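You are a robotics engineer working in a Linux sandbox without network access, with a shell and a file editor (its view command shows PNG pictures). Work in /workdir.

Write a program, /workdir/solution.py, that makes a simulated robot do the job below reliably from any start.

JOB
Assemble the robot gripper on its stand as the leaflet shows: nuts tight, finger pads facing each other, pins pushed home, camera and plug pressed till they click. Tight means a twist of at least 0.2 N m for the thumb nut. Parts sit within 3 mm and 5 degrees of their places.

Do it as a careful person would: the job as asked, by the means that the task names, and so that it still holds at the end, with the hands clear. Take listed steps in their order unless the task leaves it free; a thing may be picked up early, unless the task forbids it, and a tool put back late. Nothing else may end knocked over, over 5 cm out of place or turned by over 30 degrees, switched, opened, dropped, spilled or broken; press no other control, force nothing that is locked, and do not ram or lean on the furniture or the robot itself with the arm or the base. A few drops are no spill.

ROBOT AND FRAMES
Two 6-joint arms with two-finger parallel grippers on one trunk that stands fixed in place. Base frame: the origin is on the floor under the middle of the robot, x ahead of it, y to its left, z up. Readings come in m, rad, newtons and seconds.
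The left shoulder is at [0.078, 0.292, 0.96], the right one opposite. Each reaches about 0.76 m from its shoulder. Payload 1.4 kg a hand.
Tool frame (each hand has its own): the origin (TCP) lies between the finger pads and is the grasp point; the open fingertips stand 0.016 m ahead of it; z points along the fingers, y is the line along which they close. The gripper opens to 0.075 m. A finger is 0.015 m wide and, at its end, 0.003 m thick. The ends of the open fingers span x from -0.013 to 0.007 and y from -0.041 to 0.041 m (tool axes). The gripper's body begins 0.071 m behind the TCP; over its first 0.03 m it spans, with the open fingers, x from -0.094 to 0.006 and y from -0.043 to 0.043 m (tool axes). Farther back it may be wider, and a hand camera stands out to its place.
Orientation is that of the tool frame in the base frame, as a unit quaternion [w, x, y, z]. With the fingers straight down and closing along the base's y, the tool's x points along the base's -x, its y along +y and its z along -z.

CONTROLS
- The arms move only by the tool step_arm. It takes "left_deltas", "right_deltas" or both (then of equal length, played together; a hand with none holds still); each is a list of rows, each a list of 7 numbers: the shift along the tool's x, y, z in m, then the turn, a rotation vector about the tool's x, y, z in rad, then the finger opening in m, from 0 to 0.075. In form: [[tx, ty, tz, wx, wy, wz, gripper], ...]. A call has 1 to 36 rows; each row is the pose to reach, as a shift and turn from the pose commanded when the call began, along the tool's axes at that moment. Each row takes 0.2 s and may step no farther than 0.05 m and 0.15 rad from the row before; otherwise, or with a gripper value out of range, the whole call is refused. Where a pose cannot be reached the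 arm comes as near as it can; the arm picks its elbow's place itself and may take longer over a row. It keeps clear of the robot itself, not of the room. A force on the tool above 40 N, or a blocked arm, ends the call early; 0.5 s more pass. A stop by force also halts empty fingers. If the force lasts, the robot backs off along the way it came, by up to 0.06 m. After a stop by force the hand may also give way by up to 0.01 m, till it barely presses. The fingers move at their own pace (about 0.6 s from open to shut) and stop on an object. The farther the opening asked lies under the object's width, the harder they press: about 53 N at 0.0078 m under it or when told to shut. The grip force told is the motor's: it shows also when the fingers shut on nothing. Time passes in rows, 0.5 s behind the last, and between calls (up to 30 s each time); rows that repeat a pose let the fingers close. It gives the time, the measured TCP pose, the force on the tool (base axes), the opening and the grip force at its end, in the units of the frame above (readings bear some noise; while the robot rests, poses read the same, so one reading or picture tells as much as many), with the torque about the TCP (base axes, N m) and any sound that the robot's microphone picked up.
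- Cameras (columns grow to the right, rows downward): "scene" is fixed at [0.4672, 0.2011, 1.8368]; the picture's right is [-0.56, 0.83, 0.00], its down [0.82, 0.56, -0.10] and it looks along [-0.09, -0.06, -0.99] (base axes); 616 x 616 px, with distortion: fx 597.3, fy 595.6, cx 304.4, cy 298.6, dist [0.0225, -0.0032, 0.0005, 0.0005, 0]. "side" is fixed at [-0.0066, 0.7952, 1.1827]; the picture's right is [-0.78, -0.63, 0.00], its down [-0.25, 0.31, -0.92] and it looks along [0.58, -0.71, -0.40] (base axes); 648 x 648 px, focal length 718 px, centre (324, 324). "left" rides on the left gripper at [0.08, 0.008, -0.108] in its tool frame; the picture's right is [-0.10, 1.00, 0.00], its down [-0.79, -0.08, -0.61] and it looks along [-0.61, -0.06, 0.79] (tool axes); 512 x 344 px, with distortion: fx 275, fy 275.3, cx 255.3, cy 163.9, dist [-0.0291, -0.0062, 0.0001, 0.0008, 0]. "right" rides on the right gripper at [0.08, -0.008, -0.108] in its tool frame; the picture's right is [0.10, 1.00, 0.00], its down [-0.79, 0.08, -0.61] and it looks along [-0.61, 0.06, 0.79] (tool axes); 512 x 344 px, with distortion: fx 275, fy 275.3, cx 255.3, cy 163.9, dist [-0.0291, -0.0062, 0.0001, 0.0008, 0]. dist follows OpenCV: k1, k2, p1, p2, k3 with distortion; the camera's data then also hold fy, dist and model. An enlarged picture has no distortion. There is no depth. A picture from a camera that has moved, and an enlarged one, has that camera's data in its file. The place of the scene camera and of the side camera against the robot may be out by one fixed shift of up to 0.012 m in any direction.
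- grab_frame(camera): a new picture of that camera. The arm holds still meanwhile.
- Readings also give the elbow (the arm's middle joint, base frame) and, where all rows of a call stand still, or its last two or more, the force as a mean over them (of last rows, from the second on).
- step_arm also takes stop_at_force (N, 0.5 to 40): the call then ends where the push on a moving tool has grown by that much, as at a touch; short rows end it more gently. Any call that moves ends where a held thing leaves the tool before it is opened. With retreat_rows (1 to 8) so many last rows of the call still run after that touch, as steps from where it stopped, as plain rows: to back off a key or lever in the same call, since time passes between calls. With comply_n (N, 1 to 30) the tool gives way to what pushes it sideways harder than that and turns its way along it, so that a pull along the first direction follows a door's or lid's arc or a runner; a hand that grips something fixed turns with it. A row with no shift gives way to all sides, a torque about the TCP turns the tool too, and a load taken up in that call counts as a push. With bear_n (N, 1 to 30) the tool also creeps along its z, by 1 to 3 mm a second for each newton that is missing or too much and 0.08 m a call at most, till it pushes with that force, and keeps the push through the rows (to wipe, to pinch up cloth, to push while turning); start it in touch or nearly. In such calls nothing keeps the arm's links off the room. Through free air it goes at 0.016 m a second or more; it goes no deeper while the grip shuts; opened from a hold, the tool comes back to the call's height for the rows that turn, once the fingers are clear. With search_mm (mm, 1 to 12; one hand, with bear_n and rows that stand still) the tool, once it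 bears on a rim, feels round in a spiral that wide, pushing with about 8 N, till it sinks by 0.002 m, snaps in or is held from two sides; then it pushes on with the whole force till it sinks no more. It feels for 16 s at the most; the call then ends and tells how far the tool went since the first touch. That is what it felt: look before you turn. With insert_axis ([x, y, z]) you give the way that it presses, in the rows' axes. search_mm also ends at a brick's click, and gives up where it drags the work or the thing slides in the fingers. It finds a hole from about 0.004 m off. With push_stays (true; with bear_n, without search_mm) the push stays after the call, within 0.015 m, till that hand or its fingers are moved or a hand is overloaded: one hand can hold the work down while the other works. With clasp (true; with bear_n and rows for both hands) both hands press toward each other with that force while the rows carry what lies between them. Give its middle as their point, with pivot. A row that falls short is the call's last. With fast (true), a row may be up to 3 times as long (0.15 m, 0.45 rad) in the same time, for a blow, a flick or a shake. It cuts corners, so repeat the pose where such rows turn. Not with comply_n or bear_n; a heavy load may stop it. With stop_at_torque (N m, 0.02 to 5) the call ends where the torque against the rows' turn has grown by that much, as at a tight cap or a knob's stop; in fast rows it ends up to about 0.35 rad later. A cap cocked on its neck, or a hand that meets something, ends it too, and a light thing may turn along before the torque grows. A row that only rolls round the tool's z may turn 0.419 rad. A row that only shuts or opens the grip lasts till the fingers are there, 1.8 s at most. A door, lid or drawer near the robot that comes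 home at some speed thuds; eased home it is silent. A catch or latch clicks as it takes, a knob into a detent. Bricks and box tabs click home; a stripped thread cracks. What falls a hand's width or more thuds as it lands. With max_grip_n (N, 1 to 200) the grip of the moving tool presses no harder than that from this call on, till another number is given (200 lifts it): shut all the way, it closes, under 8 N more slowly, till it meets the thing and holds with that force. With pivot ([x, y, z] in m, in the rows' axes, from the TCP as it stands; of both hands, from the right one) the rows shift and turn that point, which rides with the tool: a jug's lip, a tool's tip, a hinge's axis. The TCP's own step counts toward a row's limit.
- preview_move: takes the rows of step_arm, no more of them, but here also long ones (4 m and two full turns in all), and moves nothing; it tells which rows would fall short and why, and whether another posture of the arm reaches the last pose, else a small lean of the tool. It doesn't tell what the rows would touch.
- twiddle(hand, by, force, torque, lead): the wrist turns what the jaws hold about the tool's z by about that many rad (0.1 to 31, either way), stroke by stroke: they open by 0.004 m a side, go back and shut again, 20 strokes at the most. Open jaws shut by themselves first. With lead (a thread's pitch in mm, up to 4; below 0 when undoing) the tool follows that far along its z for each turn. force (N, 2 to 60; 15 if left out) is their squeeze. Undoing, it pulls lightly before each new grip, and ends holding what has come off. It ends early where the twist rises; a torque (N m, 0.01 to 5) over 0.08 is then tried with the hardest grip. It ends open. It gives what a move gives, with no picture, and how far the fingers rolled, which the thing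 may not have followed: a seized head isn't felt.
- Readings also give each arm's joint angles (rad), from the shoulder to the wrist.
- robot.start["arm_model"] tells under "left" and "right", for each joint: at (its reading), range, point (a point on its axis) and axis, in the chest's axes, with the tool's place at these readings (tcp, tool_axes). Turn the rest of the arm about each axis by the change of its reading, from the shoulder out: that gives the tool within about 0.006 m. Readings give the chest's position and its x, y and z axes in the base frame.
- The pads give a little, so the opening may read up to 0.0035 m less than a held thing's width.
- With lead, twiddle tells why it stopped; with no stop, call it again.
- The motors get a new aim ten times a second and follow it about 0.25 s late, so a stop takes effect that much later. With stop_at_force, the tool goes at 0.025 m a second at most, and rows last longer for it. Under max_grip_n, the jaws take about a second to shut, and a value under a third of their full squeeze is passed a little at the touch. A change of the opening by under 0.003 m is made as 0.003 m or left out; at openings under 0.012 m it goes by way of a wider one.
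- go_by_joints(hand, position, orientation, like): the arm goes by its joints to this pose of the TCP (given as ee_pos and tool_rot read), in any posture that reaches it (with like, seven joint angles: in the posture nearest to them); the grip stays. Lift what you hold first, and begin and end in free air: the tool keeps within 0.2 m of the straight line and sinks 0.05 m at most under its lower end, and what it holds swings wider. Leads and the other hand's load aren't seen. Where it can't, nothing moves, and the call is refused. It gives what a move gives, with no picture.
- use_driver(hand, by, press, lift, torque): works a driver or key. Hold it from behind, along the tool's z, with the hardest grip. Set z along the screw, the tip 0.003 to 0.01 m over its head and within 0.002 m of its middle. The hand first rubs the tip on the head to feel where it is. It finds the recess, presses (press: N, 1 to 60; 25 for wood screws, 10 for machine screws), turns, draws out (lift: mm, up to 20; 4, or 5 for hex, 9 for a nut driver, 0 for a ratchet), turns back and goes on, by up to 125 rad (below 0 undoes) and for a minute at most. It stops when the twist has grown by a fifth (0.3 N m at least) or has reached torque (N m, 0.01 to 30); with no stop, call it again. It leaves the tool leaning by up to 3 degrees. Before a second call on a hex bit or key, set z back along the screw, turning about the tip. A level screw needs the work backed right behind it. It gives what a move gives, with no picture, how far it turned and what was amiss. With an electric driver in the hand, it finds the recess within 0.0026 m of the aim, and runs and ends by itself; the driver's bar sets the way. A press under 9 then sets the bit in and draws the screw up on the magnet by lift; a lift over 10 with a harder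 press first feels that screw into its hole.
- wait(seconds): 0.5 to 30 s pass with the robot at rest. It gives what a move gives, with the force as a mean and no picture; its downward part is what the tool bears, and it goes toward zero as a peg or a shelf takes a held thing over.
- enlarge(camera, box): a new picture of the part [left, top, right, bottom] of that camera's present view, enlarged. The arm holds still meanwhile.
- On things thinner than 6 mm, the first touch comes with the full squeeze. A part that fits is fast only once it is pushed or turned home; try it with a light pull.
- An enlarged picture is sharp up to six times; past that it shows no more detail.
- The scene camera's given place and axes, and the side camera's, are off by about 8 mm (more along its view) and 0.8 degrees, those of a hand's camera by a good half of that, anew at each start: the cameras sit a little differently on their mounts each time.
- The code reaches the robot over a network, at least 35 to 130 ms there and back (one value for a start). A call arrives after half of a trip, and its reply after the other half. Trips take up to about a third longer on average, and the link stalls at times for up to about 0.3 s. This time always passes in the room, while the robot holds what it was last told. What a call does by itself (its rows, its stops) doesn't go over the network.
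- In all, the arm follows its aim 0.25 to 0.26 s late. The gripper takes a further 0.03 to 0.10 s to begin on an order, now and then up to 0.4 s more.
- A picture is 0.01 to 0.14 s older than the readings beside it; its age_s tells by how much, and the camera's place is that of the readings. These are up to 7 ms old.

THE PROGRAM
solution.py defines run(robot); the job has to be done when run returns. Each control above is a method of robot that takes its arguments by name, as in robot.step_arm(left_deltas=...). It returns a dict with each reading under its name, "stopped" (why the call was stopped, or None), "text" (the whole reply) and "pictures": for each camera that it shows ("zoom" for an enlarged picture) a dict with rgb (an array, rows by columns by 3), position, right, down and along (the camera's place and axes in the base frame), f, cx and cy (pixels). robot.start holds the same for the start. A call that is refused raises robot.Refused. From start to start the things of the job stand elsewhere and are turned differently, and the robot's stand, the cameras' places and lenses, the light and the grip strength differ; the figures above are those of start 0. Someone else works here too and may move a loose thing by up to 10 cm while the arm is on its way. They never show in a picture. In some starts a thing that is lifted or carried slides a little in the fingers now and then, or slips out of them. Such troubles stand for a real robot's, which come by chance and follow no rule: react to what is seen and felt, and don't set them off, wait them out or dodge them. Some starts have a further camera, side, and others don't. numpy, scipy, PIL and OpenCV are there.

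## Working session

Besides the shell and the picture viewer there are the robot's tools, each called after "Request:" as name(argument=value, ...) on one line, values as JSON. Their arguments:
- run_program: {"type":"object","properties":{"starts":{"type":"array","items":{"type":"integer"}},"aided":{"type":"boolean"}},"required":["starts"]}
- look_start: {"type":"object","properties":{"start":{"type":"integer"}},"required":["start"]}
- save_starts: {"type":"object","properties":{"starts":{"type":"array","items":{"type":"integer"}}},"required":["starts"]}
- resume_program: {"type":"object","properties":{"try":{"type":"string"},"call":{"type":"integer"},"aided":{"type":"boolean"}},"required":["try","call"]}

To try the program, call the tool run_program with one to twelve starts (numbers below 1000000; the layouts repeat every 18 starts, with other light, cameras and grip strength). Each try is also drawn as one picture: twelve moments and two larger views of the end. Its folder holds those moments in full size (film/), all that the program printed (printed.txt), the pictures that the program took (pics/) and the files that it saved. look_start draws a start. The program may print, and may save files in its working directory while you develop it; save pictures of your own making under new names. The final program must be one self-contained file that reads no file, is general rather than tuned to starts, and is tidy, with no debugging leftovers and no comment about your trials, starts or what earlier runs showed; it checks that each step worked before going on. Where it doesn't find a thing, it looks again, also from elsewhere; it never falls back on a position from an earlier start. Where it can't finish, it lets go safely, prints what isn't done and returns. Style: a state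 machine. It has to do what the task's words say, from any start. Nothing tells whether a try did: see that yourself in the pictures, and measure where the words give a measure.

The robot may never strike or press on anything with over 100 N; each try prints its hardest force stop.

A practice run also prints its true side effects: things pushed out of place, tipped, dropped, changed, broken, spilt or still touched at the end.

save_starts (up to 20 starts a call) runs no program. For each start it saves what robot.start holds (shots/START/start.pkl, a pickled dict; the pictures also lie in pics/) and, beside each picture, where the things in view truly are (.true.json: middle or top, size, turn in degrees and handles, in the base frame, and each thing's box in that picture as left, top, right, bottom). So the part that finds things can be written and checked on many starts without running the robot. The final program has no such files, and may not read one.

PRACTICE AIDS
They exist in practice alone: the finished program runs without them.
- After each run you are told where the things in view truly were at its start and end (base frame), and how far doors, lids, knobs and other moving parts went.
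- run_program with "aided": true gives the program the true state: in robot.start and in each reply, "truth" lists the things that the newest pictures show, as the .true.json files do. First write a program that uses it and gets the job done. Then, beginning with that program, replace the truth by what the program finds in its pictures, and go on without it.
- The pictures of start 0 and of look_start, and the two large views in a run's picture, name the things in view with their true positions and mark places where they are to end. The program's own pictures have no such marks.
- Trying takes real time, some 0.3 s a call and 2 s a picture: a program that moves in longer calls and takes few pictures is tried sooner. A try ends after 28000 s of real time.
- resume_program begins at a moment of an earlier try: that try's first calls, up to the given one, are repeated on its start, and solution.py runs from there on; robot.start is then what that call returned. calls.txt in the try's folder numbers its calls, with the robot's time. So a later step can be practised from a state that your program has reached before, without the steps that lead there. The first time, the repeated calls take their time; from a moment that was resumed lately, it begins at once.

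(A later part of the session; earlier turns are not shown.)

```bash
cd /workdir; cat src/k_plan.py src/l_steps.py src/z_dev.py
```

```text
# ---------------------------------------------------------------- planning

GAP = 3.5 * MM


def shifted(way, T):
    return pose(way) @ T


def crowding(clearances, wanted):
    """What it costs to come as near as that to hard things and to piles."""
    hard, piles = clearances[:2]
    return (2 * ramp(hard, wanted, 0) ** 2 + 30 * ramp(hard, 1.5 * MM, -2 * MM) ** 2 + np.where(hard < -2 * MM, 1e3, 0)
            + 2 * ramp(piles, wanted, 0) ** 2 + 12 * ramp(piles, 0, -0.01))


def strain(room):
    """What it costs to come as near as that to the arm's limits."""
    return np.where(room > 0.04, 1.2 * ramp(room, 0.25, 0.04) ** 2, 1e3)


def route(world, hand, goal, opening=0.0):
    """The corners of a clear way through the joints' space to some joint readings, and its cost."""
    load = hand.held and apply(hand.held.local, hand.held.shape.cloud[::2])

    def leg(a, b):
        if (key := (a.tobytes(), b.tobytes())) not in legs:
            postures = hand.spaced([a, b], 0.015)
            hard, piles, top = world.clearance(*hand.balls(postures, max(opening, hand.opening), load), hand.held)
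            costs = 1 + 6 * crowding((np.minimum(hard, top), piles), 0.03)
            if hand.held:
                costs += 3 * ~world.room.on_bench(hand.kinematics.frames(postures)[-1][:, :3, 3], 0.04)
            legs[key] = 0.015 * costs.sum()
        return legs[key]

    def ways_out(q):
        fold = np.array([q[0], *folded(0)[1:5], q[5]])
        lifted, room = hand.kinematics.solve(np.array([pose(EZ * h) for h in (0.04, 0.1)]) @ hand.kinematics.frames(q)[-1])
        ways = [[]] + [[q + s * (fold - q)] for s in (0.25, 0.5, 1)]
        return ways + [[lifted[0]] + way for way in ways[:3]] * bool(room[0] > 0.02) + [[lifted[1]]] * bool(room[1] > 0.02)

    legs, best = {}, (np.inf, None)
    paths = [[hand.q, *out, *back[::-1], goal] for out in ways_out(hand.q) for back in ways_out(goal)]
    tips = [hand.kinematics.frames(np.array(path))[-1][:, :3, 3] for path in paths]
    lengths = [np.linalg.norm(np.diff(tip, axis=0), axis=1).sum() for tip in tips]
    for k in np.argsort(lengths):
        cost = 0.0
        for a, b in zip(paths[k], paths[k][1:]):
            cost += leg(a, b) if max(cost, lengths[k]) < best[0] else np.inf
        best = min(best, (cost, paths[k]), key=lambda entry: entry[0])
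    return best[1], best[0]


def view_posture(world, hand, target, distance, azimuth=None):
    """Joint readings from which the hand's camera has a point in view (along an azimuth, if given), and a cost."""
    aim = rot(EY * -20 * DEG) @ EZ
    R = np.array([hand_down(yaw * DEG) @ rot(EY * tilt * DEG) for yaw in range(-180, 180, 15) for tilt in range(-30, 25, 10)])
    scales = np.repeat([1, 1.2, 1.45, 1.75], len(R))
    T = np.tile(np.eye(4), (len(scales), 1, 1))
    T[:, :3, :3] = np.tile(R, (4, 1, 1))
    sight = T[:, :3, :3] @ aim
    T[:, :3, 3] = target - sight * distance * scales[:, None] - T[:, :3, :3] @ hand.mount[:3, 3]
    q, room = hand.reach(T)
    cost = strain(room - 0.06) + 3 * (scales - 1) + 2 * (sight[:, 2] + 0.8) ** 2 + 0.1 * np.abs(q - hand.q).sum(1)
    if azimuth is not None:
        cost += 3 * np.linalg.norm(sight[:, :2] - 0.6 * rot(EZ * azimuth)[:2, 0], axis=1)
    order = np.argsort(cost)[:80]
    hard, piles, top = world.clearance(*hand.balls(q[order], OPEN))
    cost = cost[order] + 3 * crowding((np.minimum(hard - 0.02, top - 0.05), piles), 0.04)
    return q[order[cost.argmin()]], cost.min()


class Grasps:
    """Ways to hold a part: the tool's pose in its frame, the width, the way to draw back, a cost."""

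    def __init__(self, kind, rows):
        self.pose, self.width, self.cost = (np.array(column) for column in zip(*rows))
        clouds = [apply(inv(G), kind.shape.cloud) for G in self.pose]
        self.back = np.array([(TIP + 14) * MM - X[np.abs(X[:, 0]) < 0.03, 2].min(initial=0.01) for X in clouds]).clip(0, 0.06)
        self.balls = np.array([apply(G, GRIPPER.balls(w + 2 * GAP)[:, :3]) for G, w, _ in rows], np.float32)
        self.radii = GRIPPER.balls(OPEN)[:, 3]


@functools.lru_cache(None)
def ways_to_hold(kind):
    rows = []
    for axis, width, middle, dislike in kind.grips:
        snug, wide = GRIPPER.balls((width + 2) * MM), GRIPPER.jaws((width + 14) * MM)
        for y in (axis, -axis):
            for turn in np.arange(36) * 10 * DEG:
                z = rot(y * turn) @ (EX if axis[2] else -EZ)
                for depth in (3.5, 5, 7, 10, 13):
                    G = pose(np.array(middle) * MM, np.stack([np.cross(y, z), y, z], 1)) @ pose((EZ * (depth - TIP) - EX) * MM)
                    if (kind.shape.distance(apply(G, snug[:, :3])) - 1.5 * snug[:, 3]).min() > 0.3 * MM:
                        cramped = ramp(kind.shape.distance(apply(G, wide)).min(), 6.5 * MM, 0)
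                        rows.append((G, width * MM, dislike + 1.2 * ramp(depth, 11, 3) ** 2 + 8 * cramped ** 2))
    return rows


class Place:
    """Where a part may be taken or left: poses that come to the same, the way out, what to do there, costs."""

    def __init__(self, poses, out, turns=(), push=0.0, cost=0.0):
        self.poses, self.out, self.turns, self.push = poses, out, turns, push
        self.costs = np.broadcast_to(cost, len(poses))

    def tool_poses(self, T, G, back):
        """The tool at the place, on the way out with the part, drawn back without it, and turned."""
        at, drawn = T @ G, np.array(G)
        drawn[..., :3, 3] -= G[..., :3, 2] * np.asarray(back)[..., None]
        return np.stack([at, shifted(self.out, at), T @ drawn] + [T @ turned(EZ * a) @ G for a in self.turns], -3)


class Plan:
    """The cheapest way to bring a part to a place: which hand takes it how, and where it goes next.

    Where no grasp suits both ends, the part is set down once or twice on the way and taken anew. `ghosts` will
    be there by the time the part goes in; with `aside` it is set down first, out of their way.
    """

    def __init__(self, world, thing, step, banned=(), ghosts=(), aside=False):
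        self.world, self.thing, self.step, self.banned, self.ghosts, self.aside = world, thing, step, banned, ghosts, aside
        self.places, self.entries, self.cost, self.checked = [], [], np.zeros(0), np.zeros(0, bool)
        holder = next((hand for hand in world.hands if hand.held is thing), None)
        self.grasps = Grasps(thing.kind, ways_to_hold(thing.kind) + ([(inv(thing.local), holder.opening + MM, 0)] if holder else []))
        if holder:
            self.places.append(None)
            self.entries.append((0, world.hands.index(holder), len(self.grasps.pose) - 1, thing.T))
            self.cost, self.checked = np.zeros(1), np.ones(1, bool)
        elif thing.parent:
            self._add([step.place()])
        else:
            skews = np.array([0] if thing.kind.spin == 0 and abs(thing.T[2, 2]) > 0.9 else [0, 8, -8, 16, -16, 28, -28, 40, -40])
            T = thing.T @ turned(EZ * math.atan2(-thing.T[2, 0], thing.T[2, 1]) * (thing.kind.spin == 0))
            poses = [turned(EZ * skew * DEG, thing.middle) @ T @ twin for skew in skews for twin in thing.kind.twins()]
            self._add([Place(poses, EZ * 0.035, cost=np.repeat(skews, len(poses) // len(skews)) ** 2 / 80)])
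        self._add([step.place()])
        self.total, chain = self._search()
        if self.total > 7 and (holder or not thing.parent):
            self._add(self._rests())
            self.total, chain = self._search()
        if chain:
            (_, hand, grasp, start), (place, _, _, self.end) = self.entries[chain[0]], self.entries[chain[1]]
            self.hand, self.final, self.skew = world.hands[hand], place == 1, inv(thing.T) @ start
            self.grasp, self.width, self.back = self.grasps.pose[grasp], self.grasps.width[grasp], self.grasps.back[grasp]

    def _add(self, places):
        grasps, costs = self.grasps, [self.cost]
        for place in places:
            for T, extra in zip(place.poses, place.costs):
                down = -grasps.pose[:, :3, 2] @ T[2, :3]
                ids = np.flatnonzero((down > -0.1) & (np.abs(grasps.pose[:, :3, 1] @ T[2, :3]) < 0.75))
                floor = min(BENCH - T[2, 3], (self.thing.shape.cloud @ T[2, :3]).min())
                top = (grasps.balls[ids] @ T[2, :3].astype(np.float32) - grasps.radii).min(1) - floor
                ids, top = ids[top > 0.4 * MM], top[top > 0.4 * MM]
                if not len(ids):
                    continue
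                poses = place.tool_poses(T, grasps.pose[ids], grasps.back[ids])
                base = (extra + grasps.cost[ids] / 2 + 0.6 * ramp(top, 3 * MM, 0) ** 2 + (8 if place.turns else 0.8) * (1 - down[ids])
                        + 6 * (grasps.pose[ids, :3, 1] @ T[2, :3]) ** 2)
                for k, hand in enumerate(self.world.hands):
                    q, room = hand.reach(poses)
                    cost = base + strain(room.min(1)) * (8 if place.turns else 3 if place.push else 1)
                    if place.push:
                        cost += 4 * ramp(place.push * hand.lever(q[:, 0], T), 0.5 * WRIST, 2.5 * WRIST)
                    for other, tool in self.banned:
                        alike = np.abs(poses[:, 0, :3] - tool[:3]) < [0.3, 0.3, 0.3, 0.03]
                        cost += 3 * (other is hand) * alike.all((1, 2))
                    self.entries += [(len(self.places), k, g, T) for g in ids[cost < 100]]
                    costs.append(cost[cost < 100])
            self.places.append(place)
        self.cost = np.concatenate(costs)
        self.checked = np.concatenate([self.checked, np.zeros(len(self.cost) - len(self.checked), bool)])

    def _rests(self):
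        """Free places on the bench to set the part down in."""
        world, kind = self.world, self.thing.kind
        spots = np.stack(np.meshgrid(np.arange(0.2, 0.62, 0.015), np.arange(-0.5, 0.5, 0.015), [BENCH + 0.01]), -1)
        spots = spots.reshape(-1, 3)
        spots = spots[world.room.on_bench(spots, 0.03 + 0.3 * kind.radius)]
        free = np.minimum(*world.clearance(spots[:, None] + EZ * [[0], [0.03]], 0.0, self.thing, 0.08)[:2])
        beside = np.abs(apply(inv(world.stand.T), spots)[:, :2] - [0, -0.025]) - [0.09, 0.075]
        free = np.minimum(free, np.linalg.norm(beside.clip(0), axis=1))
        away = np.array([np.linalg.norm((spots - hand.kinematics.foot)[:, :2], axis=1) for hand in world.hands])
        worth = free.clip(None, 0.07) - 0.3 * (away.min(0) - 0.42).clip(0) - 0.1 * (away.max(0) - 0.45).clip(0)
        places = []
        for _ in range(8):
            spot = spots[worth.argmax()]
            worth[np.linalg.norm(spots - spot, axis=1) < 0.06] = -1
            for up in kind.set_downs:
                upright = abs(up[2]) == 1
                for yaw in np.arange(1 if upright and not kind.spin else 12 // (kind.spin if upright else 1)) * 30 * DEG:
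                    T = kind.resting(up, yaw, spot)
                    places.append(Place([T @ twin for twin in kind.twins()], EZ * 0.035, cost=2.0))
        return places

    def _search(self):
        """Find the cheapest chain of entries, checking for room only those that promise to be part of it."""
        if not self.entries:
            return np.inf, None
        place, hand, grasp = np.array([entry[:3] for entry in self.entries]).T
        hold = hand * len(self.grasps.pose) + grasp
        for _ in range(400):
            resting, rounds = np.where(np.arange(len(self.places)) == 0, 0, np.inf), []
            for k in range(3 if len(self.places) > 2 else 1):
                taken, held = resting[place] + self.cost, np.full(2 * len(self.grasps.pose), np.inf)
                np.minimum.at(held, hold, taken)
                left, resting = held[hold] + self.cost, np.full(len(self.places), np.inf)
                np.minimum.at(resting, place, left)
                resting[:2 if self.aside and k == 0 else 1] = np.inf
                rounds.append((resting[1], taken, left))
            last = int(np.argmin([entry[0] for entry in rounds]))
            if rounds[last][0] > 60:
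                break
            chain, at = [], 1
            for _, taken, left in rounds[last::-1]:
                leave = np.where(place == at, left, np.inf).argmin()
                take = np.where(hold == hold[leave], taken, np.inf).argmin()
                chain, at = [take, leave] + chain, place[take]
            if self.checked[chain].all():
                return rounds[last][0], chain
            for k, entry in enumerate(chain):
                if not self.checked[entry]:
                    rivals = np.flatnonzero((place == place[entry]) & ~self.checked)
                    rivals = rivals[np.argsort(rounds[k // 2][2][rivals] if k % 2 else self.cost[rivals])[:8]]
                    self._check(np.union1d(rivals, entry))
        return np.inf, None

    def _unseen(self, hand, T, tool):
        """The share of the part that other things hide from the hand's camera just before it goes in."""
        out = pose(self.places[1].out * 0.8)
        solids = [solid for thing in (*self.world.things, *self.ghosts) if thing is not self.thing
                  and np.linalg.norm(thing.middle - T[:3, 3]) < 0.15 for solid in moved(thing.shape.solids, thing.T)]
        return hidden(apply(out @ T, self.thing.shape.cloud[::3]), (out @ tool @ hand.mount)[:3, 3], solids).mean()

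    def _check(self, ids):
        balls = []
        for k in ids:
            place, hand, grasp, T = self.entries[k]
            hand = self.world.hands[hand]
            poses = self.places[place].tool_poses(T, self.grasps.pose[grasp], self.grasps.back[grasp])
            poses = np.concatenate([poses, [between(poses[0], other, 0.4) for other in poses[1:]]])
            balls.append(hand.balls(hand.reach(poses)[0], self.grasps.width[grasp] + 2 * GAP, at=poses))
            if place == 1:
                self.cost[k] += 8 * self._unseen(hand, T, poses[0])
            if place > 1:
                spot = apply(T, self.thing.shape.cloud)
                self.cost[k] += crowding(self.world.clearance(spot[None], 6 * MM, self.thing), 0.01)[0]
                self.cost[k] += 1e3 * (not self.world.room.on_bench(spot, 0.005).all())
        ghosts = () if self.aside and place == 0 else self.ghosts
        clear = self.world.clearance(np.concatenate([X for X, _ in balls]), balls[0][1], self.thing, ghosts=ghosts)
        turning = place == 1 and len(self.step.turns) > 0
        self.cost[ids] += crowding([d.reshape(len(ids), -1).min(1) for d in clear], 0.009) * (1 + 2 * turning)
        self.checked[ids] = True


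# ---------------------------------------------------------------- the leaflet

THREAD, PITCH, TIGHT = 6.2 * MM, 1 * MM, 0.3


class Step:
    """One part of the leaflet: its seat on a host (mm), how deep it goes in along its own z, and how hard (N).

    It is home when it is seen to stand out by less than `slack` (mm). `turns` are the ends of a stroke that screws
    it on; `clicks` counts the joints that have clicked once it is in.
    """

    def __init__(self, kind, host, at, depth, push, R=None, slack=1.5, turns=(), clicks=0):
        self.kind, self.host, self.seat = kind, host, pose(np.array(at) * MM, R)
        self.depth, self.lead, self.push, self.slack = depth * MM, min(depth / 3, 5) * MM, push, slack * MM
        self.turns, self.clicks = turns, clicks
        self.thing, self.out, self.tight, self.tries = None, self.depth, False, 0

    @property
    def done(self):
        return self.thing is not None and self.thing.fitted

    def goal(self, out=0.0):
        return (self.host.thing.T if self.host.done else self.host.goal()) @ self.seat @ pose(EZ * out)

    def place(self):
        poses = [self.goal() @ twin for twin in self.kind.twins()]
        return Place(poses, poses[0][:3, 2] * (self.depth + 8 * MM), self.turns, self.push)


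def leaflet():
    stand = Step(STAND, None, (0, 0, 0), 0, 0)
    spacer = Step(SPACER, stand, (0, 0, 41.8), 42, 8, slack=3)
    bracket = Step(BRACKET, stand, (0, 0, 53.8), 30, 8, slack=3)
    body = Step(BODY, stand, (0, 0, 63.8), 20, 8, slack=3)
    nuts = [Step(NUT, stand, (x, 0, 71.5), 12, 4, turns=(-0.45, 0.45)) for x in (-57, 57)]
    fingers = [Step(FINGER, body, (x, 0, 46.2), 20, 8, rot(EZ * math.pi * (x > 0))) for x in (-17, 17)]
    pins = [Step(PIN, body, (x, 15, 57.1), 30, 11, FRONT, slack=1.8) for x in (-17, 17)]
    camera = Step(CAMERA, bracket, (0, -56, 10), 9, 28, clicks=1)
    plug = Step(PLUG, camera, (15, 0, 18), 9.2, 24, clicks=2)
    return [stand, spacer, bracket, body, *nuts, *fingers, *pins, camera, plug]


# ================================================================ DEV
import os, pickle, time, sys, traceback, glob
np.set_printoptions(precision=3, suppress=True, linewidth=200)
LOG = open("log.txt", "w", buffering=1)
def log(*a): print(f"[{DEV['calls']}|{time.time()-DEV['t0']:.0f}]", *a, file=LOG)
DEV = {'calls': 0, 't0': time.time(), 'n': 0}
class Counting:
    def __init__(s, robot): s._r = robot
    def __getattr__(s, k):
        v = getattr(s._r, k)
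        if k in ('start', 'Refused'): return v
        def call(**kw):
            r = v(**kw); DEV['calls'] += 1
            if k not in ('enlarge', 'grab_frame'):
                h = 'left' if 'left_deltas' in kw or kw.get('hand') == 'left' else 'right'
                rows = kw.get(h + '_deltas')
                o = {a: b for a, b in kw.items() if not a.endswith('_deltas')}
                extra = [l for l in r['text'].split('\n') if not l.startswith(('left_', 'right_', 'time', 'chest'))]
                log('  ', k.replace('step_arm', 'mv'), h[0], len(rows or ()), (np.array(rows[-1]) * [1e3, 1e3, 1e3, 57.3, 57.3, 57.3, 1e3]).round(1) if rows else '', o or '', 'F', r.get(h + '_mean force', r[h + '_wrist_force']), 'M', r[h + '_wrist_torque'], 'o', round(r[h + '_opening'] * 1e3, 1), r[h + '_grasp_force'], 'STOP ' + str(r['stopped']) if r['stopped'] else '', ' '.join(l for l in extra if 'allow a turn' not in l and l != r['stopped'])[:300])
            return r
        return call
def _shared():
    d = {}
    for k, v in globals().items():
        if isinstance(v, Kind): d[k] = v; d[k + '.shape'] = v.shape
        elif isinstance(v, type) and v.__module__ == Kind.__module__: d[k] = v
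    return d
def save_state(job, name):
    ids = {id(v): k for k, v in _shared().items()}; ids[id(job.world.scene.robot)] = 'robot'
    class P(pickle.Pickler):
        def persistent_id(s, o): return ids.get(id(o))
    w = job.world; room = w.room
    for e in [w.scene, *w.eyes.values()]: e.kept = []
    keep = room and (room.cells, room.voxels, room.maps)
    if room: room.cells = room.voxels = room.maps = None
    with open(f"ck_{DEV['calls']}_{name}.pkl", 'wb') as f: P(f).dump((DEV['calls'], job))
    if room: room.cells, room.voxels, room.maps = keep
def load_state(path, robot):
    d = _shared(); d['robot'] = robot
    class U(pickle.Unpickler):
        def persistent_load(s, k): return d[k]
    DEV['calls'], job = U(open(path, 'rb')).load()
    room = job.world.room
    if room: room.cells = room._grid(room.CELL, [1, 1, 0])[:, :, 0]; room.voxels = room._grid(room.VOXEL, [1, 1, 1])
    return job
def overlay(fit, name):
    pic, s = fit.picture, fit.sight
    im = (255 * (pic.raw / 255.) ** 0.8).astype(np.uint8)
    if len(s.X) and s.found is not None:
        for p, w, k in zip(s.project(fit.M)[0], s.misses(fit.M, 1.5)[1], s.kind):
            x, y = np.round(p).astype(int)
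            if 0 <= x < im.shape[1] and 0 <= y < im.shape[0]: im[y:y + 2, x:x + 2] = ((0, 255, 0) if k != CREASE else (0, 255, 255)) if w > 0.3 else (255, 0, 255)
    os.makedirs('ov', exist_ok=True); DEV['n'] += 1
    cv2.imwrite(f"ov/{DEV['n']:04d}_{DEV['calls']}_{name}.jpg", im[..., ::-1], [cv2.IMWRITE_JPEG_QUALITY, 92])
_fit = World.fit
def fit_logged(s, eye, frame, shape, blockers):
    M0 = frame.seen_from(eye.frame)[0]; sd = np.sqrt(np.diag(frame.doubt(eye.frame)))
    f = _fit(s, eye, frame, shape, blockers)
    name = frame.kind.name.split()[-1] + str(s.things.index(frame) if frame in s.things else '') if hasattr(frame, 'kind') else 'jaws'
    if f is not None:
        if DEV.get('rec') and name != 'jaws' and f.support > 0.25: pickle.dump((frame.kind.name, f.picture.raw, f.picture.f, f.picture.centre, f.picture.table, f.M, frame.doubt(eye.frame), blockers, eye.name, frame.parent is not None), open('fits.pkl', 'ab'))
        overlay(f, eye.name + '_' + name); d = difference(M0, f.M)
        log(f"  fit#{DEV['n']} {eye.name} {name} sup {f.support:.2f} like {f.likeness:.2f} shown {f.shown*1e3:.0f} sur {f.surprise:.0f} z{f.picture.f/eye.lens.f:.1f} d", (d * [1e3, 1e3, 1e3, 57.3, 57.3, 57.3]).round(1), f"sd {np.linalg.norm(sd[:3])*1e3:.1f} {np.linalg.norm(sd[3:])*57.3:.1f}")
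    return f
World.fit = fit_logged
_cand = World.candidates
def cand_logged(s, eye, kinds, *a, **k):
    out = _cand(s, eye, kinds, *a, **k)
    log('cand', eye.name, ' | '.join(f"{kd.name.split()[-1]} {m:.2f} {apply(T, kd.middle)[:2]}" for m, kd, T in out[:6]))
    return out
World.candidates = cand_logged
_send = Hand.send
def send_logged(s, aims, *a, **k):
    before = s.aim, s.q
    r = _send(s, aims, *a, **k)
    pickle.dump(dict(hand=s.name, before=before, aims=np.array(aims), q=s.q, sag=s.sag, W=np.r_[s.force @ s.told[:3, :3], 0, 0, 0], J=s.kinematics.jacobian(s.q), stop=r['stopped'], call=DEV['calls'], o=s.opening), open('moves.pkl', 'ab'))
    return r
Hand.send = send_logged
def off(A, B): return (difference(A, B) * [1e3, 1e3, 1e3, 57.3, 57.3, 57.3]).round(1)
def report(job):
    for t in job.world.things: log(t.kind.name, t.middle, f"yaw {heading(t.T[:3,0])/DEG:.1f} up", t.T[2, :3].round(2), f"trust {t.trust:.2f}")
    for h in job.world.hands: log(h.name, 'off', h.joints.errors[:6] / DEG, 'tool', difference(pose(), h.tool.local)[:3] / MM, 'cam', difference(h.mount, h.camera.local)[:3] / MM)
def STATE(job, state):
    if state.__name__ in ('choose',): save_state(job, state.__name__)
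    log('STATE', state.__name__)
    return None if DEV.get('until', lambda j, s: False)(job, state) else state()
def drive(job, state, until=lambda job, state: False):
    while state and not until(job, state):
        if state.__name__ in ('choose', 'bring'): save_state(job, state.__name__)
        log('STATE', state.__name__); state = state()
    save_state(job, 'end')
def resume(run, calls, robot):
    return upgrade(load_state(glob.glob(f'/workdir/runs/{run:03d}_*/ck_{calls}_*')[0], robot), robot)
def upgrade(job, robot):
    job.robot = robot
    for s, n in zip(job.steps, leaflet()):
        s.seat, s.depth, s.push, s.turns, s.lead, s.clicks, s.slack = n.seat, n.depth, n.push, n.turns, n.lead, n.clicks, n.slack
        for k, v in vars(n).items(): vars(s).setdefault(k, v)
    for h in job.world.hands: vars(h).setdefault('clicks', 0); h.kinematics.range[0, 1] = 1.25; h.kinematics.range[2, 0] = 0.39
    for t in job.world.things: vars(t).setdefault('explained', np.zeros(3))
    for k, v in dict(banned=[], sought=set(), lost_at=None, taken_from=None, engaged=False, mishaps=0).items(): vars(job).setdefault(k, v)
    return job
def run(robot):
    robot = Counting(robot)
    try:
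        exec(open('/workdir/exp.py').read(), {**globals(), 'robot': robot})
    except Exception:
        traceback.print_exc(file=LOG); print(traceback.format_exc()[-600:])
```

```bash
cd /workdir; python3 tools/st.py 36_45; cat tools/mv.py tools/lg.sh tools/nut.py tools/build.sh
```

```text
036_start45 SURVEY | 173 nut r16~ !stopped in row 5 (right hand): the force on the tool passed  RECOVER !something holds the hand back RECOVER !something holds the hand back RECOVER !something holds the hand back RECOVER !something holds the hand back RECOVER !something holds the hand back RECOVER !something holds the hand back RECOVER !something holds the hand back RECOVER !something holds the hand back RECOVER 

import sys,pickle,numpy as np
np.set_printoptions(precision=3,suppress=True,linewidth=200)
r,s=sys.argv[1].split('_');a,b=map(int,sys.argv[2:4])
f=open(f'/workdir/runs/{int(r):03d}_start{s}/moves.pkl','rb')
while True:
    try: m=pickle.load(f)
    except EOFError: break
    if a<=m['call']<=b: print(m['call'],m['hand'][0],'q',m['q'],'aim-q',((m['aims'][-1]-m['q'])*1e3).round().astype(int),'sag',(m['sag']*1e3).round().astype(int))
#!/bin/bash
# lg.sh RUN_start t0 t1 [regex] : log lines
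d=/workdir/runs/$(printf %03d $((10#${1%%_*})))_start${1##*_}
awk -F'[][|]' -v t=$2 -v e=$3 '/^\[/ && $3>=t && $3<=e' $d/log.txt | grep -E "${4:-.}" | sed -E 's/  */ /g; s/\[ /[/g; s/ \]/]/g; s/^\[([0-9]*)\|([0-9]*)\]/\1|\2/; s/ sup / /; s/ like / /; s/ shown / /; s/ M \[[^]]*\]//' | cut -c1-${W:-140}
import sys,re
r,s=sys.argv[1].split('_');t0,t1=map(int,sys.argv[2:4])
num=lambda x:[float(v) for v in re.findall(r'-?\d+\.?\d*',x)]
back=''
for l in open(f'/workdir/runs/{int(r):03d}_start{s}/log.txt'):
    m=re.match(r'\[(\d+)\|(\d+)\] (.*)',l)
    if not m or not t0<=int(m[2])<=t1: continue
    b=m[3]
    if ' mv ' in b: F=num(b.split(' F ')[1].split(']')[0]);M=num(b.split(' M ')[1].split(']')[0]);row=re.search(r'in row (\d+)',b);o=b.split('] o ')[1].split()[0]
    if b.startswith('at range'): print(m[2],'range',[round(v) for v in num(b)])
    if b.startswith('at back'): back=f"{num(b)[:3]} F{F} Mz{M[2]}"
    if b.startswith('at stroke'): v=num(b);print(m[2],back,'->',int(v[0]),'STOP'+row[1] if row else '',v[1:4],'F',F,'M',M,o)
#!/bin/bash
cd /workdir
if [ "$1" = final ]; then cat src/[a-y]_*.py > solution.py; else cat src/[a-z]_*.py > solution.py; fi
python3 -m py_compile solution.py && wc -l solution.py
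```

```bash
cd /workdir; W=190 tools/lg.sh 36_45 170 240 | grep -v 'fit#' | head -60
```

```text
177|173 PLAN thumb nut right 16.4 False take [0.306 0.135 -0.942] leave [0. 0.342 -0.94] [0.335 -0.065 0.72]
177|173 STATE take
177|173 route 2 0.2
178|177 mv r 6 [-87.4 -51.8 174.1 -2.3 -9.4 -8.8 56.] F [2.8, 1.9, 1.5] o 56.1 0.1 
183|181 examine thumb nut 0.36 sur 0 0.28 [-12.7 -2.7 12.9 62.2 78.6 79.3]
184|182 mv r 3 [-1.9 1.7 53.3 0.3 -0.4 -0. 56.] F [-8.9, -4.1, 0.2] o 56.1 0.0 
184|182 servo [-0.2 0.1 1.1 0. -0.4 0.]
185|182 mv r 4 [0.2 -0.3 27.6 -0. -0.3 -0. 56.] F [-9.6, -4.2, 2.8] o 56.1 0.1 
185|182 servo [-2.1 -0. 1.7 -0.1 0.1 0.1]
186|183 mv r 1 [0.2 -1.8 1.9 -0.3 0.4 0.4 56.] F [-3.9, -1.2, 1.5] o 56.1 0.0 
187|183 mv r 1 [-0.3 1.7 0.7 0.3 0. -0.2 56.] F [-2.5, -1.2, 1.4] o 56.1 0.2 
188|184 mv r 1 [-1.6 -1.5 1. 0.1 -0.4 0.1 56.] F [-6.9, -3.0, 2.8] o 56.1 0.1 
189|184 mv r 1 [4.7 1.5 1. -0. 0.8 -0.3 56.] F [-1.5, -1.4, 1.2] o 56.1 0.2 
189|184 servo [2. -0.4 1. -0.1 0.4 0.2]
190|185 mv r 1 [-1.5 -1.9 -0.6 -0.3 -0.2 0.5 56.] F [5.9, 2.3, 0.0] o 56.1 0.4 
191|185 mv r 1 [3.4 0.6 1.5 -0. 0.5 -0.4 56.] F [-2.0, -0.8, 2.1] o 56.1 0.0 
192|185 mv r 1 [0.8 -0.6 0.4 0. 0.1 0.5 56.] F [-0.6, -0.1, 1.9] o 56.1 0.2 
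193|186 mv r 1 [-3.3 2. -2.3 0.3 -0.7 -0.2 56.] F [5.0, 2.3, 0.3] o 56.1 0.3 
193|186 servo [2.3 -0.2 1.6 -0.2 0.2 0.1]
194|186 mv r 1 [-1.5 -1.8 -2.1 -0.4 -0.3 0.1 56.] F [-0.5, -1.0, 1.5] o 56.1 0.1 
195|187 mv r 1 [7.1 2.2 5.5 -0.1 1.2 -0.3 56.] F [-5.0, -2.4, 2.8] o 56.1 0.1 
196|187 mv r 1 [-5.7 -0.6 -5. 0.4 -1.1 0.3 56.] F [-3.1, -2.2, 2.1] o 56.1 0.1 
197|188 mv r 1 [4. -2.2 3.9 -0.4 0.6 -0.1 56.] F [4.2, 1.3, 3.9] o 56.1 0.4 
198|188 mv r 3 [-0.6 0.1 0.4 -0. -0.2 0.1 0.] F [-5.07, -2.48, 2.01] o 24.4 51.9 
199|190 mv r 5 [-17. -0.1 -38.7 0. -0.7 0. 0.] F [-2.9, -1.5, -9.1] o 24.4 52.4 
199|190 STATE carry
199|190 STATE set_down
199|190 route 4 98.5
200|191 mv r 18 [184.4 97.3 -66.6 -23.4 -0.3 -62.5 0.] F [1.2, 0.4, -1.5] o 24.4 51.9 STOP stopped in row 5 (right hand): the force on the tool passed its limit at 40 N (the readings are fro
200|191 MISHAP stopped in row 5 (right hand): the force on the tool passed its limit at 40 N (the readings are from after the stop); the commanded pose is now the measured one
200|191 STATE recover
201|192 mv r 3 [-0.7 0.2 -4.9 0. 0.2 0. 0.] F [8.98, 4.74, -3.14] o 24.4 52.4 stops so far: 1, the hardest at 40 N
202|193 mv r 2 [-7.9 2.8 -29.3 -0.1 0.3 -0.2 0.] F [2.3, 0.4, -2.1] o 24.4 52.3 stops so far: 1, the hardest at 40 N
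202|193 STATE carry
203|194 examine thumb nut 0.37 sur 0 0.36 [-0. -0. -0. -0.1 -0. -0.]
203|194 STATE set_down
203|194 route 4 0.7
204|197 mv r 15 [191.8 94.3 -61.9 -24.7 2.2 -62.9 0.] F [-2.9, -2.2, 0.2] o 24.4 52.3 stops so far: 1, the hardest at 40 N
205|198 examine thumb nut 0.63 sur 0 None
206|198 servo [6.2 -15.1 42.7 2.9 -1. -0.6]
207|199 mv r 3 [18.4 1.7 40.1 0.3 1.5 0.6 0.] F [-0.3, 0.5, 0.9] o 24.4 52.1 stops so far: 1, the hardest at 40 N
208|200 mv r 2 [-3.7 -11.1 1.8 0.7 -0.7 0.5 0.] F [2.0, 1.1, -1.4] o 24.4 52.3 stops so far: 1, the hardest at 40 N
209|201 mv r 1 [-3.2 2.3 -3.8 0.3 -0.1 -1. 0.] F [2.8, 0.9, -0.7] o 24.4 52.1 stops so far: 1, the hardest at 40 N
210|201 mv r 1 [-3.1 -1. 0.7 -0.1 -0.5 0.3 0.] F [-3.1, -2.7, 0.1] o 24.4 52.8 stops so far: 1, the hardest at 40 N
210|201 MISHAP something holds the hand back
210|201 STATE recover
211|203 mv r 3 [13.8 16.7 -1.4 -2.7 2.4 1.1 0.] F [2.03, 1.75, -1.84] o 24.4 51.6 stops so far: 1, the hardest at 40 N
212|203 mv r 2 [4.8 12.4 -19. -2.1 1.7 0.6 0.] F [1.7, 0.6, -1.8] o 24.4 52.1 stops so far: 1, the hardest at 40 N
212|203 STATE carry
213|204 examine thumb nut 0.61 sur 0 None
213|204 STATE set_down
213|204 route 2 0.1
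214|205 mv r 2 [-24.3 -23.9 -8.1 4.7 -3.4 -1.7 0.] F [-2.6, -1.8, -0.5] o 24.4 52.2 stops so far: 1, the hardest at 40 N
215|206 examine thumb nut 0.63 sur 0 None
216|206 servo [-1.2 -13.7 25.9 2.7 -2.2 -1.]
217|207 mv r 2 [16.5 3.8 27.7 -0.8 0.7 0.3 0.] F [-0.9, -0.2, 0.3] o 24.4 52.1 stops so far: 1, the hardest at 40 N
218|207 mv r 1 [-6.9 -3.5 1.3 0.3 -0.6 -0.1 0.] F [2.0, 1.5, -1.3] o 24.4 52.0 stops so far: 1, the hardest at 40 N
219|208 mv r 1 [0.6 -2.6 -1.7 0.4 -0. -0.2 0.] F [-1.0, -0.1, -0.2] o 24.4 52.1 stops so far: 1, the hardest at 40 N
220|209 mv r 1 [-0.4 2.1 -0.9 -0.3 -0.3 0. 0.] F [2.3, 1.7, -0.9] o 24.4 51.9 stops so far: 1, the hardest at 40 N
220|209 MISHAP something holds the hand back
```

```bash
cd /workdir; cat src/b_kin.py src/f_belief.py
```

```text
# ---------------------------------------------------------------- kinematics

class Kinematics:
    """Closed-form kinematics of one arm, with its sizes taken from the robot's arm model."""

    JOINTS = [0, 1, 3, 4, 5, 6]
    INWARD = 1.25

    def __init__(self, model, chest):
        P = np.array(model["point"]) + chest
        A = np.array(model["axis"])
        at = np.array(model["at"])
        tool = np.array(model["tool_axes"]).T
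        self.range = np.array(model["range"])[self.JOINTS]
        self.range[0, 1] = min(self.range[0, 1], self.INWARD)
        self.foot = P[0]
        self.side = float(np.sign(A[0][2]))
        self.shoulder = (np.hypot(*(P[1] - P[0])[:2]), P[1][2])
        self.upper = np.linalg.norm(P[3] - P[1])
        self.fore = np.linalg.norm(P[4] - P[3])
        out = np.array([math.cos(self.side * at[0]), math.sin(self.side * at[0]), 0])
        self.crook = at[1] + at[3] - math.atan2((P[4] - P[3]) @ out, (P[4] - P[3])[2])
        self.range[2, 0] = self.crook + 0.15
        wrist = P[5] + A[5] * ((P[6] - P[5]) @ A[5])
        self.link = np.linalg.norm(wrist - P[4])
        self.reach = tool.T @ (np.array(model["tcp"]) + chest - wrist)

    def frames(self, q):
        """Shoulder, elbow, wrist pitch point, wrist centre and tool pose for joint angles."""
        q0, q1, q2, q3, q4, q5 = np.moveaxis(np.asarray(q, float)[..., None], -2, 0)
        c, s = np.cos(self.side * q0), np.sin(self.side * q0)
        out, across = EX * c + EY * s, EY * c - EX * s

        def way(a):
            return out * np.sin(a) + EZ * np.cos(a)

        shoulder = np.array([*self.foot[:2], self.shoulder[1]]) + out * self.shoulder[0]
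        elbow = shoulder + self.upper * way(q1)
        pitch = elbow + self.fore * way(q1 + q2 - self.crook)
        link, x = way(q1 + q2 + q3), way(q1 + q2 + q3 + math.pi / 2)
        wrist = pitch + self.link * link
        z = link * np.sin(q4) + self.side * across * np.cos(q4)
        y = across * np.sin(q4) - self.side * link * np.cos(q4)
        c, s = np.cos(self.side * q5), np.sin(self.side * q5)
        T = np.zeros(z.shape[:-1] + (4, 4))
        T[..., :3, :3] = np.stack([c * x + s * y, c * y - s * x, z], -1)
        T[..., :3, 3], T[..., 3, 3] = wrist + T[..., :3, :3] @ self.reach, 1
        return shoulder, elbow, pitch, wrist, T

    def jacobian(self, q):
        """How the tool moves in its own frame with each joint."""
        T, *others = self.frames(q + 1e-5 * np.eye(7, 6, -1))[-1]
        return np.array([difference(T, other) for other in others]).T * 1e5

    def solve(self, T, offsets=0.0):
        """Joint angles for tool poses, and how far inside its limits the arm stays (rad; below 0: out of reach).

        A nearly straight elbow or wrist counts as a limit too, since the arm then neither moves nor feels well.
        """
        R = T[..., :3, :3]
        wrist = T[..., :3, 3] - R @ self.reach - [*self.foot[:2], self.shoulder[1]]
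        az = np.arctan2(wrist[..., 1], wrist[..., 0])
        c, s = np.cos(az), np.sin(az)
        total = np.arctan2(R[..., 0, 2] * c + R[..., 1, 2] * s, R[..., 2, 2]) % (2 * math.pi)
        q4 = np.arccos(np.clip(self.side * (R[..., 1, 2] * c - R[..., 0, 2] * s), -1, 1))
        r = np.hypot(wrist[..., 0], wrist[..., 1]) - self.shoulder[0] - self.link * np.sin(total)
        h = wrist[..., 2] - self.link * np.cos(total)
        k = (r * r + h * h - self.upper ** 2 - self.fore ** 2) / (2 * self.upper * self.fore)
        bend = np.arccos(np.clip(k, -1, 1))
        q1 = np.arctan2(r, h) - np.arctan2(self.fore * np.sin(bend), self.upper + self.fore * np.cos(bend))
        q2 = bend + self.crook
        x = np.stack([c * np.cos(total), s * np.cos(total), -np.sin(total)], -1)
        q5 = self.side * np.arctan2(-(x * R[..., 1]).sum(-1), (x * R[..., 0]).sum(-1))
        q = np.stack([self.side * az, q1, q2, total - q1 - q2, q4, q5], -1) - offsets
        room = np.minimum(q - self.range[:, 0], self.range[:, 1] - q).min(-1)
        elbow = np.where(k < 1, np.minimum(bend, q[..., 2] - self.crook), 1 - k)
        return q, np.minimum(room, (np.minimum(elbow, math.pi / 2 - np.abs(q[..., 4] - math.pi / 2)) - 0.25) / 2)


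# ---------------------------------------------------------------- what is believed to be where

def spread(shift, turn):
    """A covariance from deviations in mm and degrees, one number or three each."""
    return np.diag(np.concatenate([np.ones(3) * shift * MM, np.ones(3) * turn * DEG]) ** 2)


def difference(A, B):
    """The six numbers that nudge the pose A to B."""
    D = inv(A) @ B
    return np.concatenate([D[:3, 3], rotvec(D)])


def apart(A, B):
    """How far two poses differ, a turn counting as the way that it makes at 50 mm."""
    return np.linalg.norm(difference(A, B) * [1, 1, 1, 0.05, 0.05, 0.05])


class Frame:
    """A pose in a parent frame whose error is a part of the belief."""

    def __init__(self, belief, parent, local, covariance):
        self.belief, self.parent, self.local = belief, parent, local
        self.at = belief.add(self, covariance)

    def correct(self, d):
        self.local = nudge(self.local, d)

    def slope(self):
        return np.eye(6)

    @property
    def T(self):
        return self.parent.T @ self.local if self.parent else self.local

    def jacobian(self):
        """How this frame moves in itself with each error of the belief."""
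        J = adjoint(inv(self.local)) @ self.parent.jacobian() if self.parent else np.zeros((6, len(self.belief.P)))
        J[:, self.at] += self.slope()
        return J

    def seen_from(self, other):
        """The pose in another frame (None: the room), and its Jacobian."""
        if other is None:
            return self.T, self.jacobian()
        M = inv(other.T) @ self.T
        return M, self.jacobian() - adjoint(inv(M)) @ other.jacobian()

    def doubt(self, other=None):
        J = self.seen_from(other)[1]
        return J @ self.belief.P @ J.T

    def attach(self, parent):
        """Ride with another parent from now on."""
        self.local, J = self.seen_from(parent)
        self.parent = parent
        P = self.belief.P
        P[self.at] = J @ P
        P[:, self.at] = P @ J.T

    def reset(self, parent, local, covariance):
        self.parent, self.local = parent, local
        self.belief.P[self.at] = self.belief.P[:, self.at] = 0
        self.loosen(covariance)

    def loosen(self, covariance):
        self.belief.P[self.at, self.at] += covariance

    def shift_by(self, D):
        """Move by D in its own frame, taking the doubt along."""
        A, P = adjoint(inv(D)), self.belief.P
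        self.local = self.local @ D
        P[self.at] = A @ P[self.at]
        P[:, self.at] = P[:, self.at] @ A.T

    def fade(self, share, covariance):
        """Keep only a share of what was learnt about an error that comes and goes."""
        self.local = between(pose(), self.local, share)
        self.belief.P[self.at] *= share
        self.belief.P[:, self.at] *= share
        self.loosen((1 - share ** 2) * covariance)


class Joints(Frame):
    """The tool as the joints really put it: their readings err by offsets, scales, sag and backlash."""

    DEVIATION = np.concatenate([np.array([0.5, 1.8, 1.8, 3, 3, 3]) * DEG, [0.015] * 6, [0.05, 0.05, 0.05, 0.15, 0.001]])
    USUAL = np.array([0, 0.8, 1.2, 1.0, math.pi / 2, 0])

    def __init__(self, belief, parent, kinematics):
        super().__init__(belief, parent, pose(), np.diag(self.DEVIATION ** 2))
        self.kinematics = kinematics
        self.errors = np.zeros(len(self.DEVIATION))
        self.errors[-1] = 0.002
        self.q, self.lag, self._slope = None, 0.0, None

    def terms(self, q, lag):
        _, elbow, pitch, wrist, T = self.kinematics.frames(q)
        out = unit((pitch - self.kinematics.foot) * [1, 1, 0])
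        elbow, pitch, hand = (np.array([elbow, pitch, (wrist + T[:3, 3]) / 2]) - self.kinematics.foot) @ out
        A = np.zeros((6, len(self.errors)))
        A[:, :6], A[:, 6:12] = np.eye(6), np.diag(q - self.USUAL)
        A[1, 12], A[1, 13], A[2, 14], A[3, 15] = pitch - 0.4, elbow - 0.15, pitch - elbow - 0.22, hand - pitch
        A[0, 16] = -lag
        return A

    def lag_at(self, q):
        """Which side of its backlash the first joint is on after going straight to q."""
        return float(np.clip(self.lag + (q[0] - self.q[0]) / 0.003, -1, 1)) if self.q is not None else 0.0

    def pass_by(self, q):
        self.lag, self.q = self.lag_at(q), q

    def read(self, q):
        self.pass_by(q)
        self.correct(0)

    def correct(self, d):
        self.errors = self.errors + d
        self.local = self.kinematics.frames(self.q + self.terms(self.q, self.lag) @ self.errors)[-1]
        self._slope = None

    def slope(self):
        if self._slope is None:
            A = self.terms(self.q, self.lag)
            self._slope = self.kinematics.jacobian(self.q + A @ self.errors) @ A
        return self._slope


class Belief:
    """One Kalman filter over the errors of the cameras, the arms and the things."""

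    def __init__(self):
        self.P = np.zeros((0, 0))
        self.frames = []

    def add(self, frame, covariance):
        at = slice(len(self.P), len(self.P) + len(covariance))
        self.P = np.pad(self.P, (0, len(covariance)))
        self.P[at, at] = covariance
        self.frames.append(frame)
        return at

    def learn(self, frame, viewer, M, H, g):
        """Take in a fit of `frame` as seen from `viewer`: the normal equations H, g at the pose M."""
        total = np.zeros(len(self.P))
        for _ in range(3):
            now, J = frame.seen_from(viewer)
            gain = self.P @ J.T @ np.linalg.inv(np.eye(6) + H @ J @ self.P @ J.T)
            step = gain @ (g - H @ (difference(M, now) - J @ total)) - total
            total += step
            for other in self.frames:
                other.correct(step[other.at])
            if np.abs(step).max() < 0.002:
                break
        self.P -= gain @ H @ J @ self.P
        self.P = (self.P + self.P.T) / 2
```

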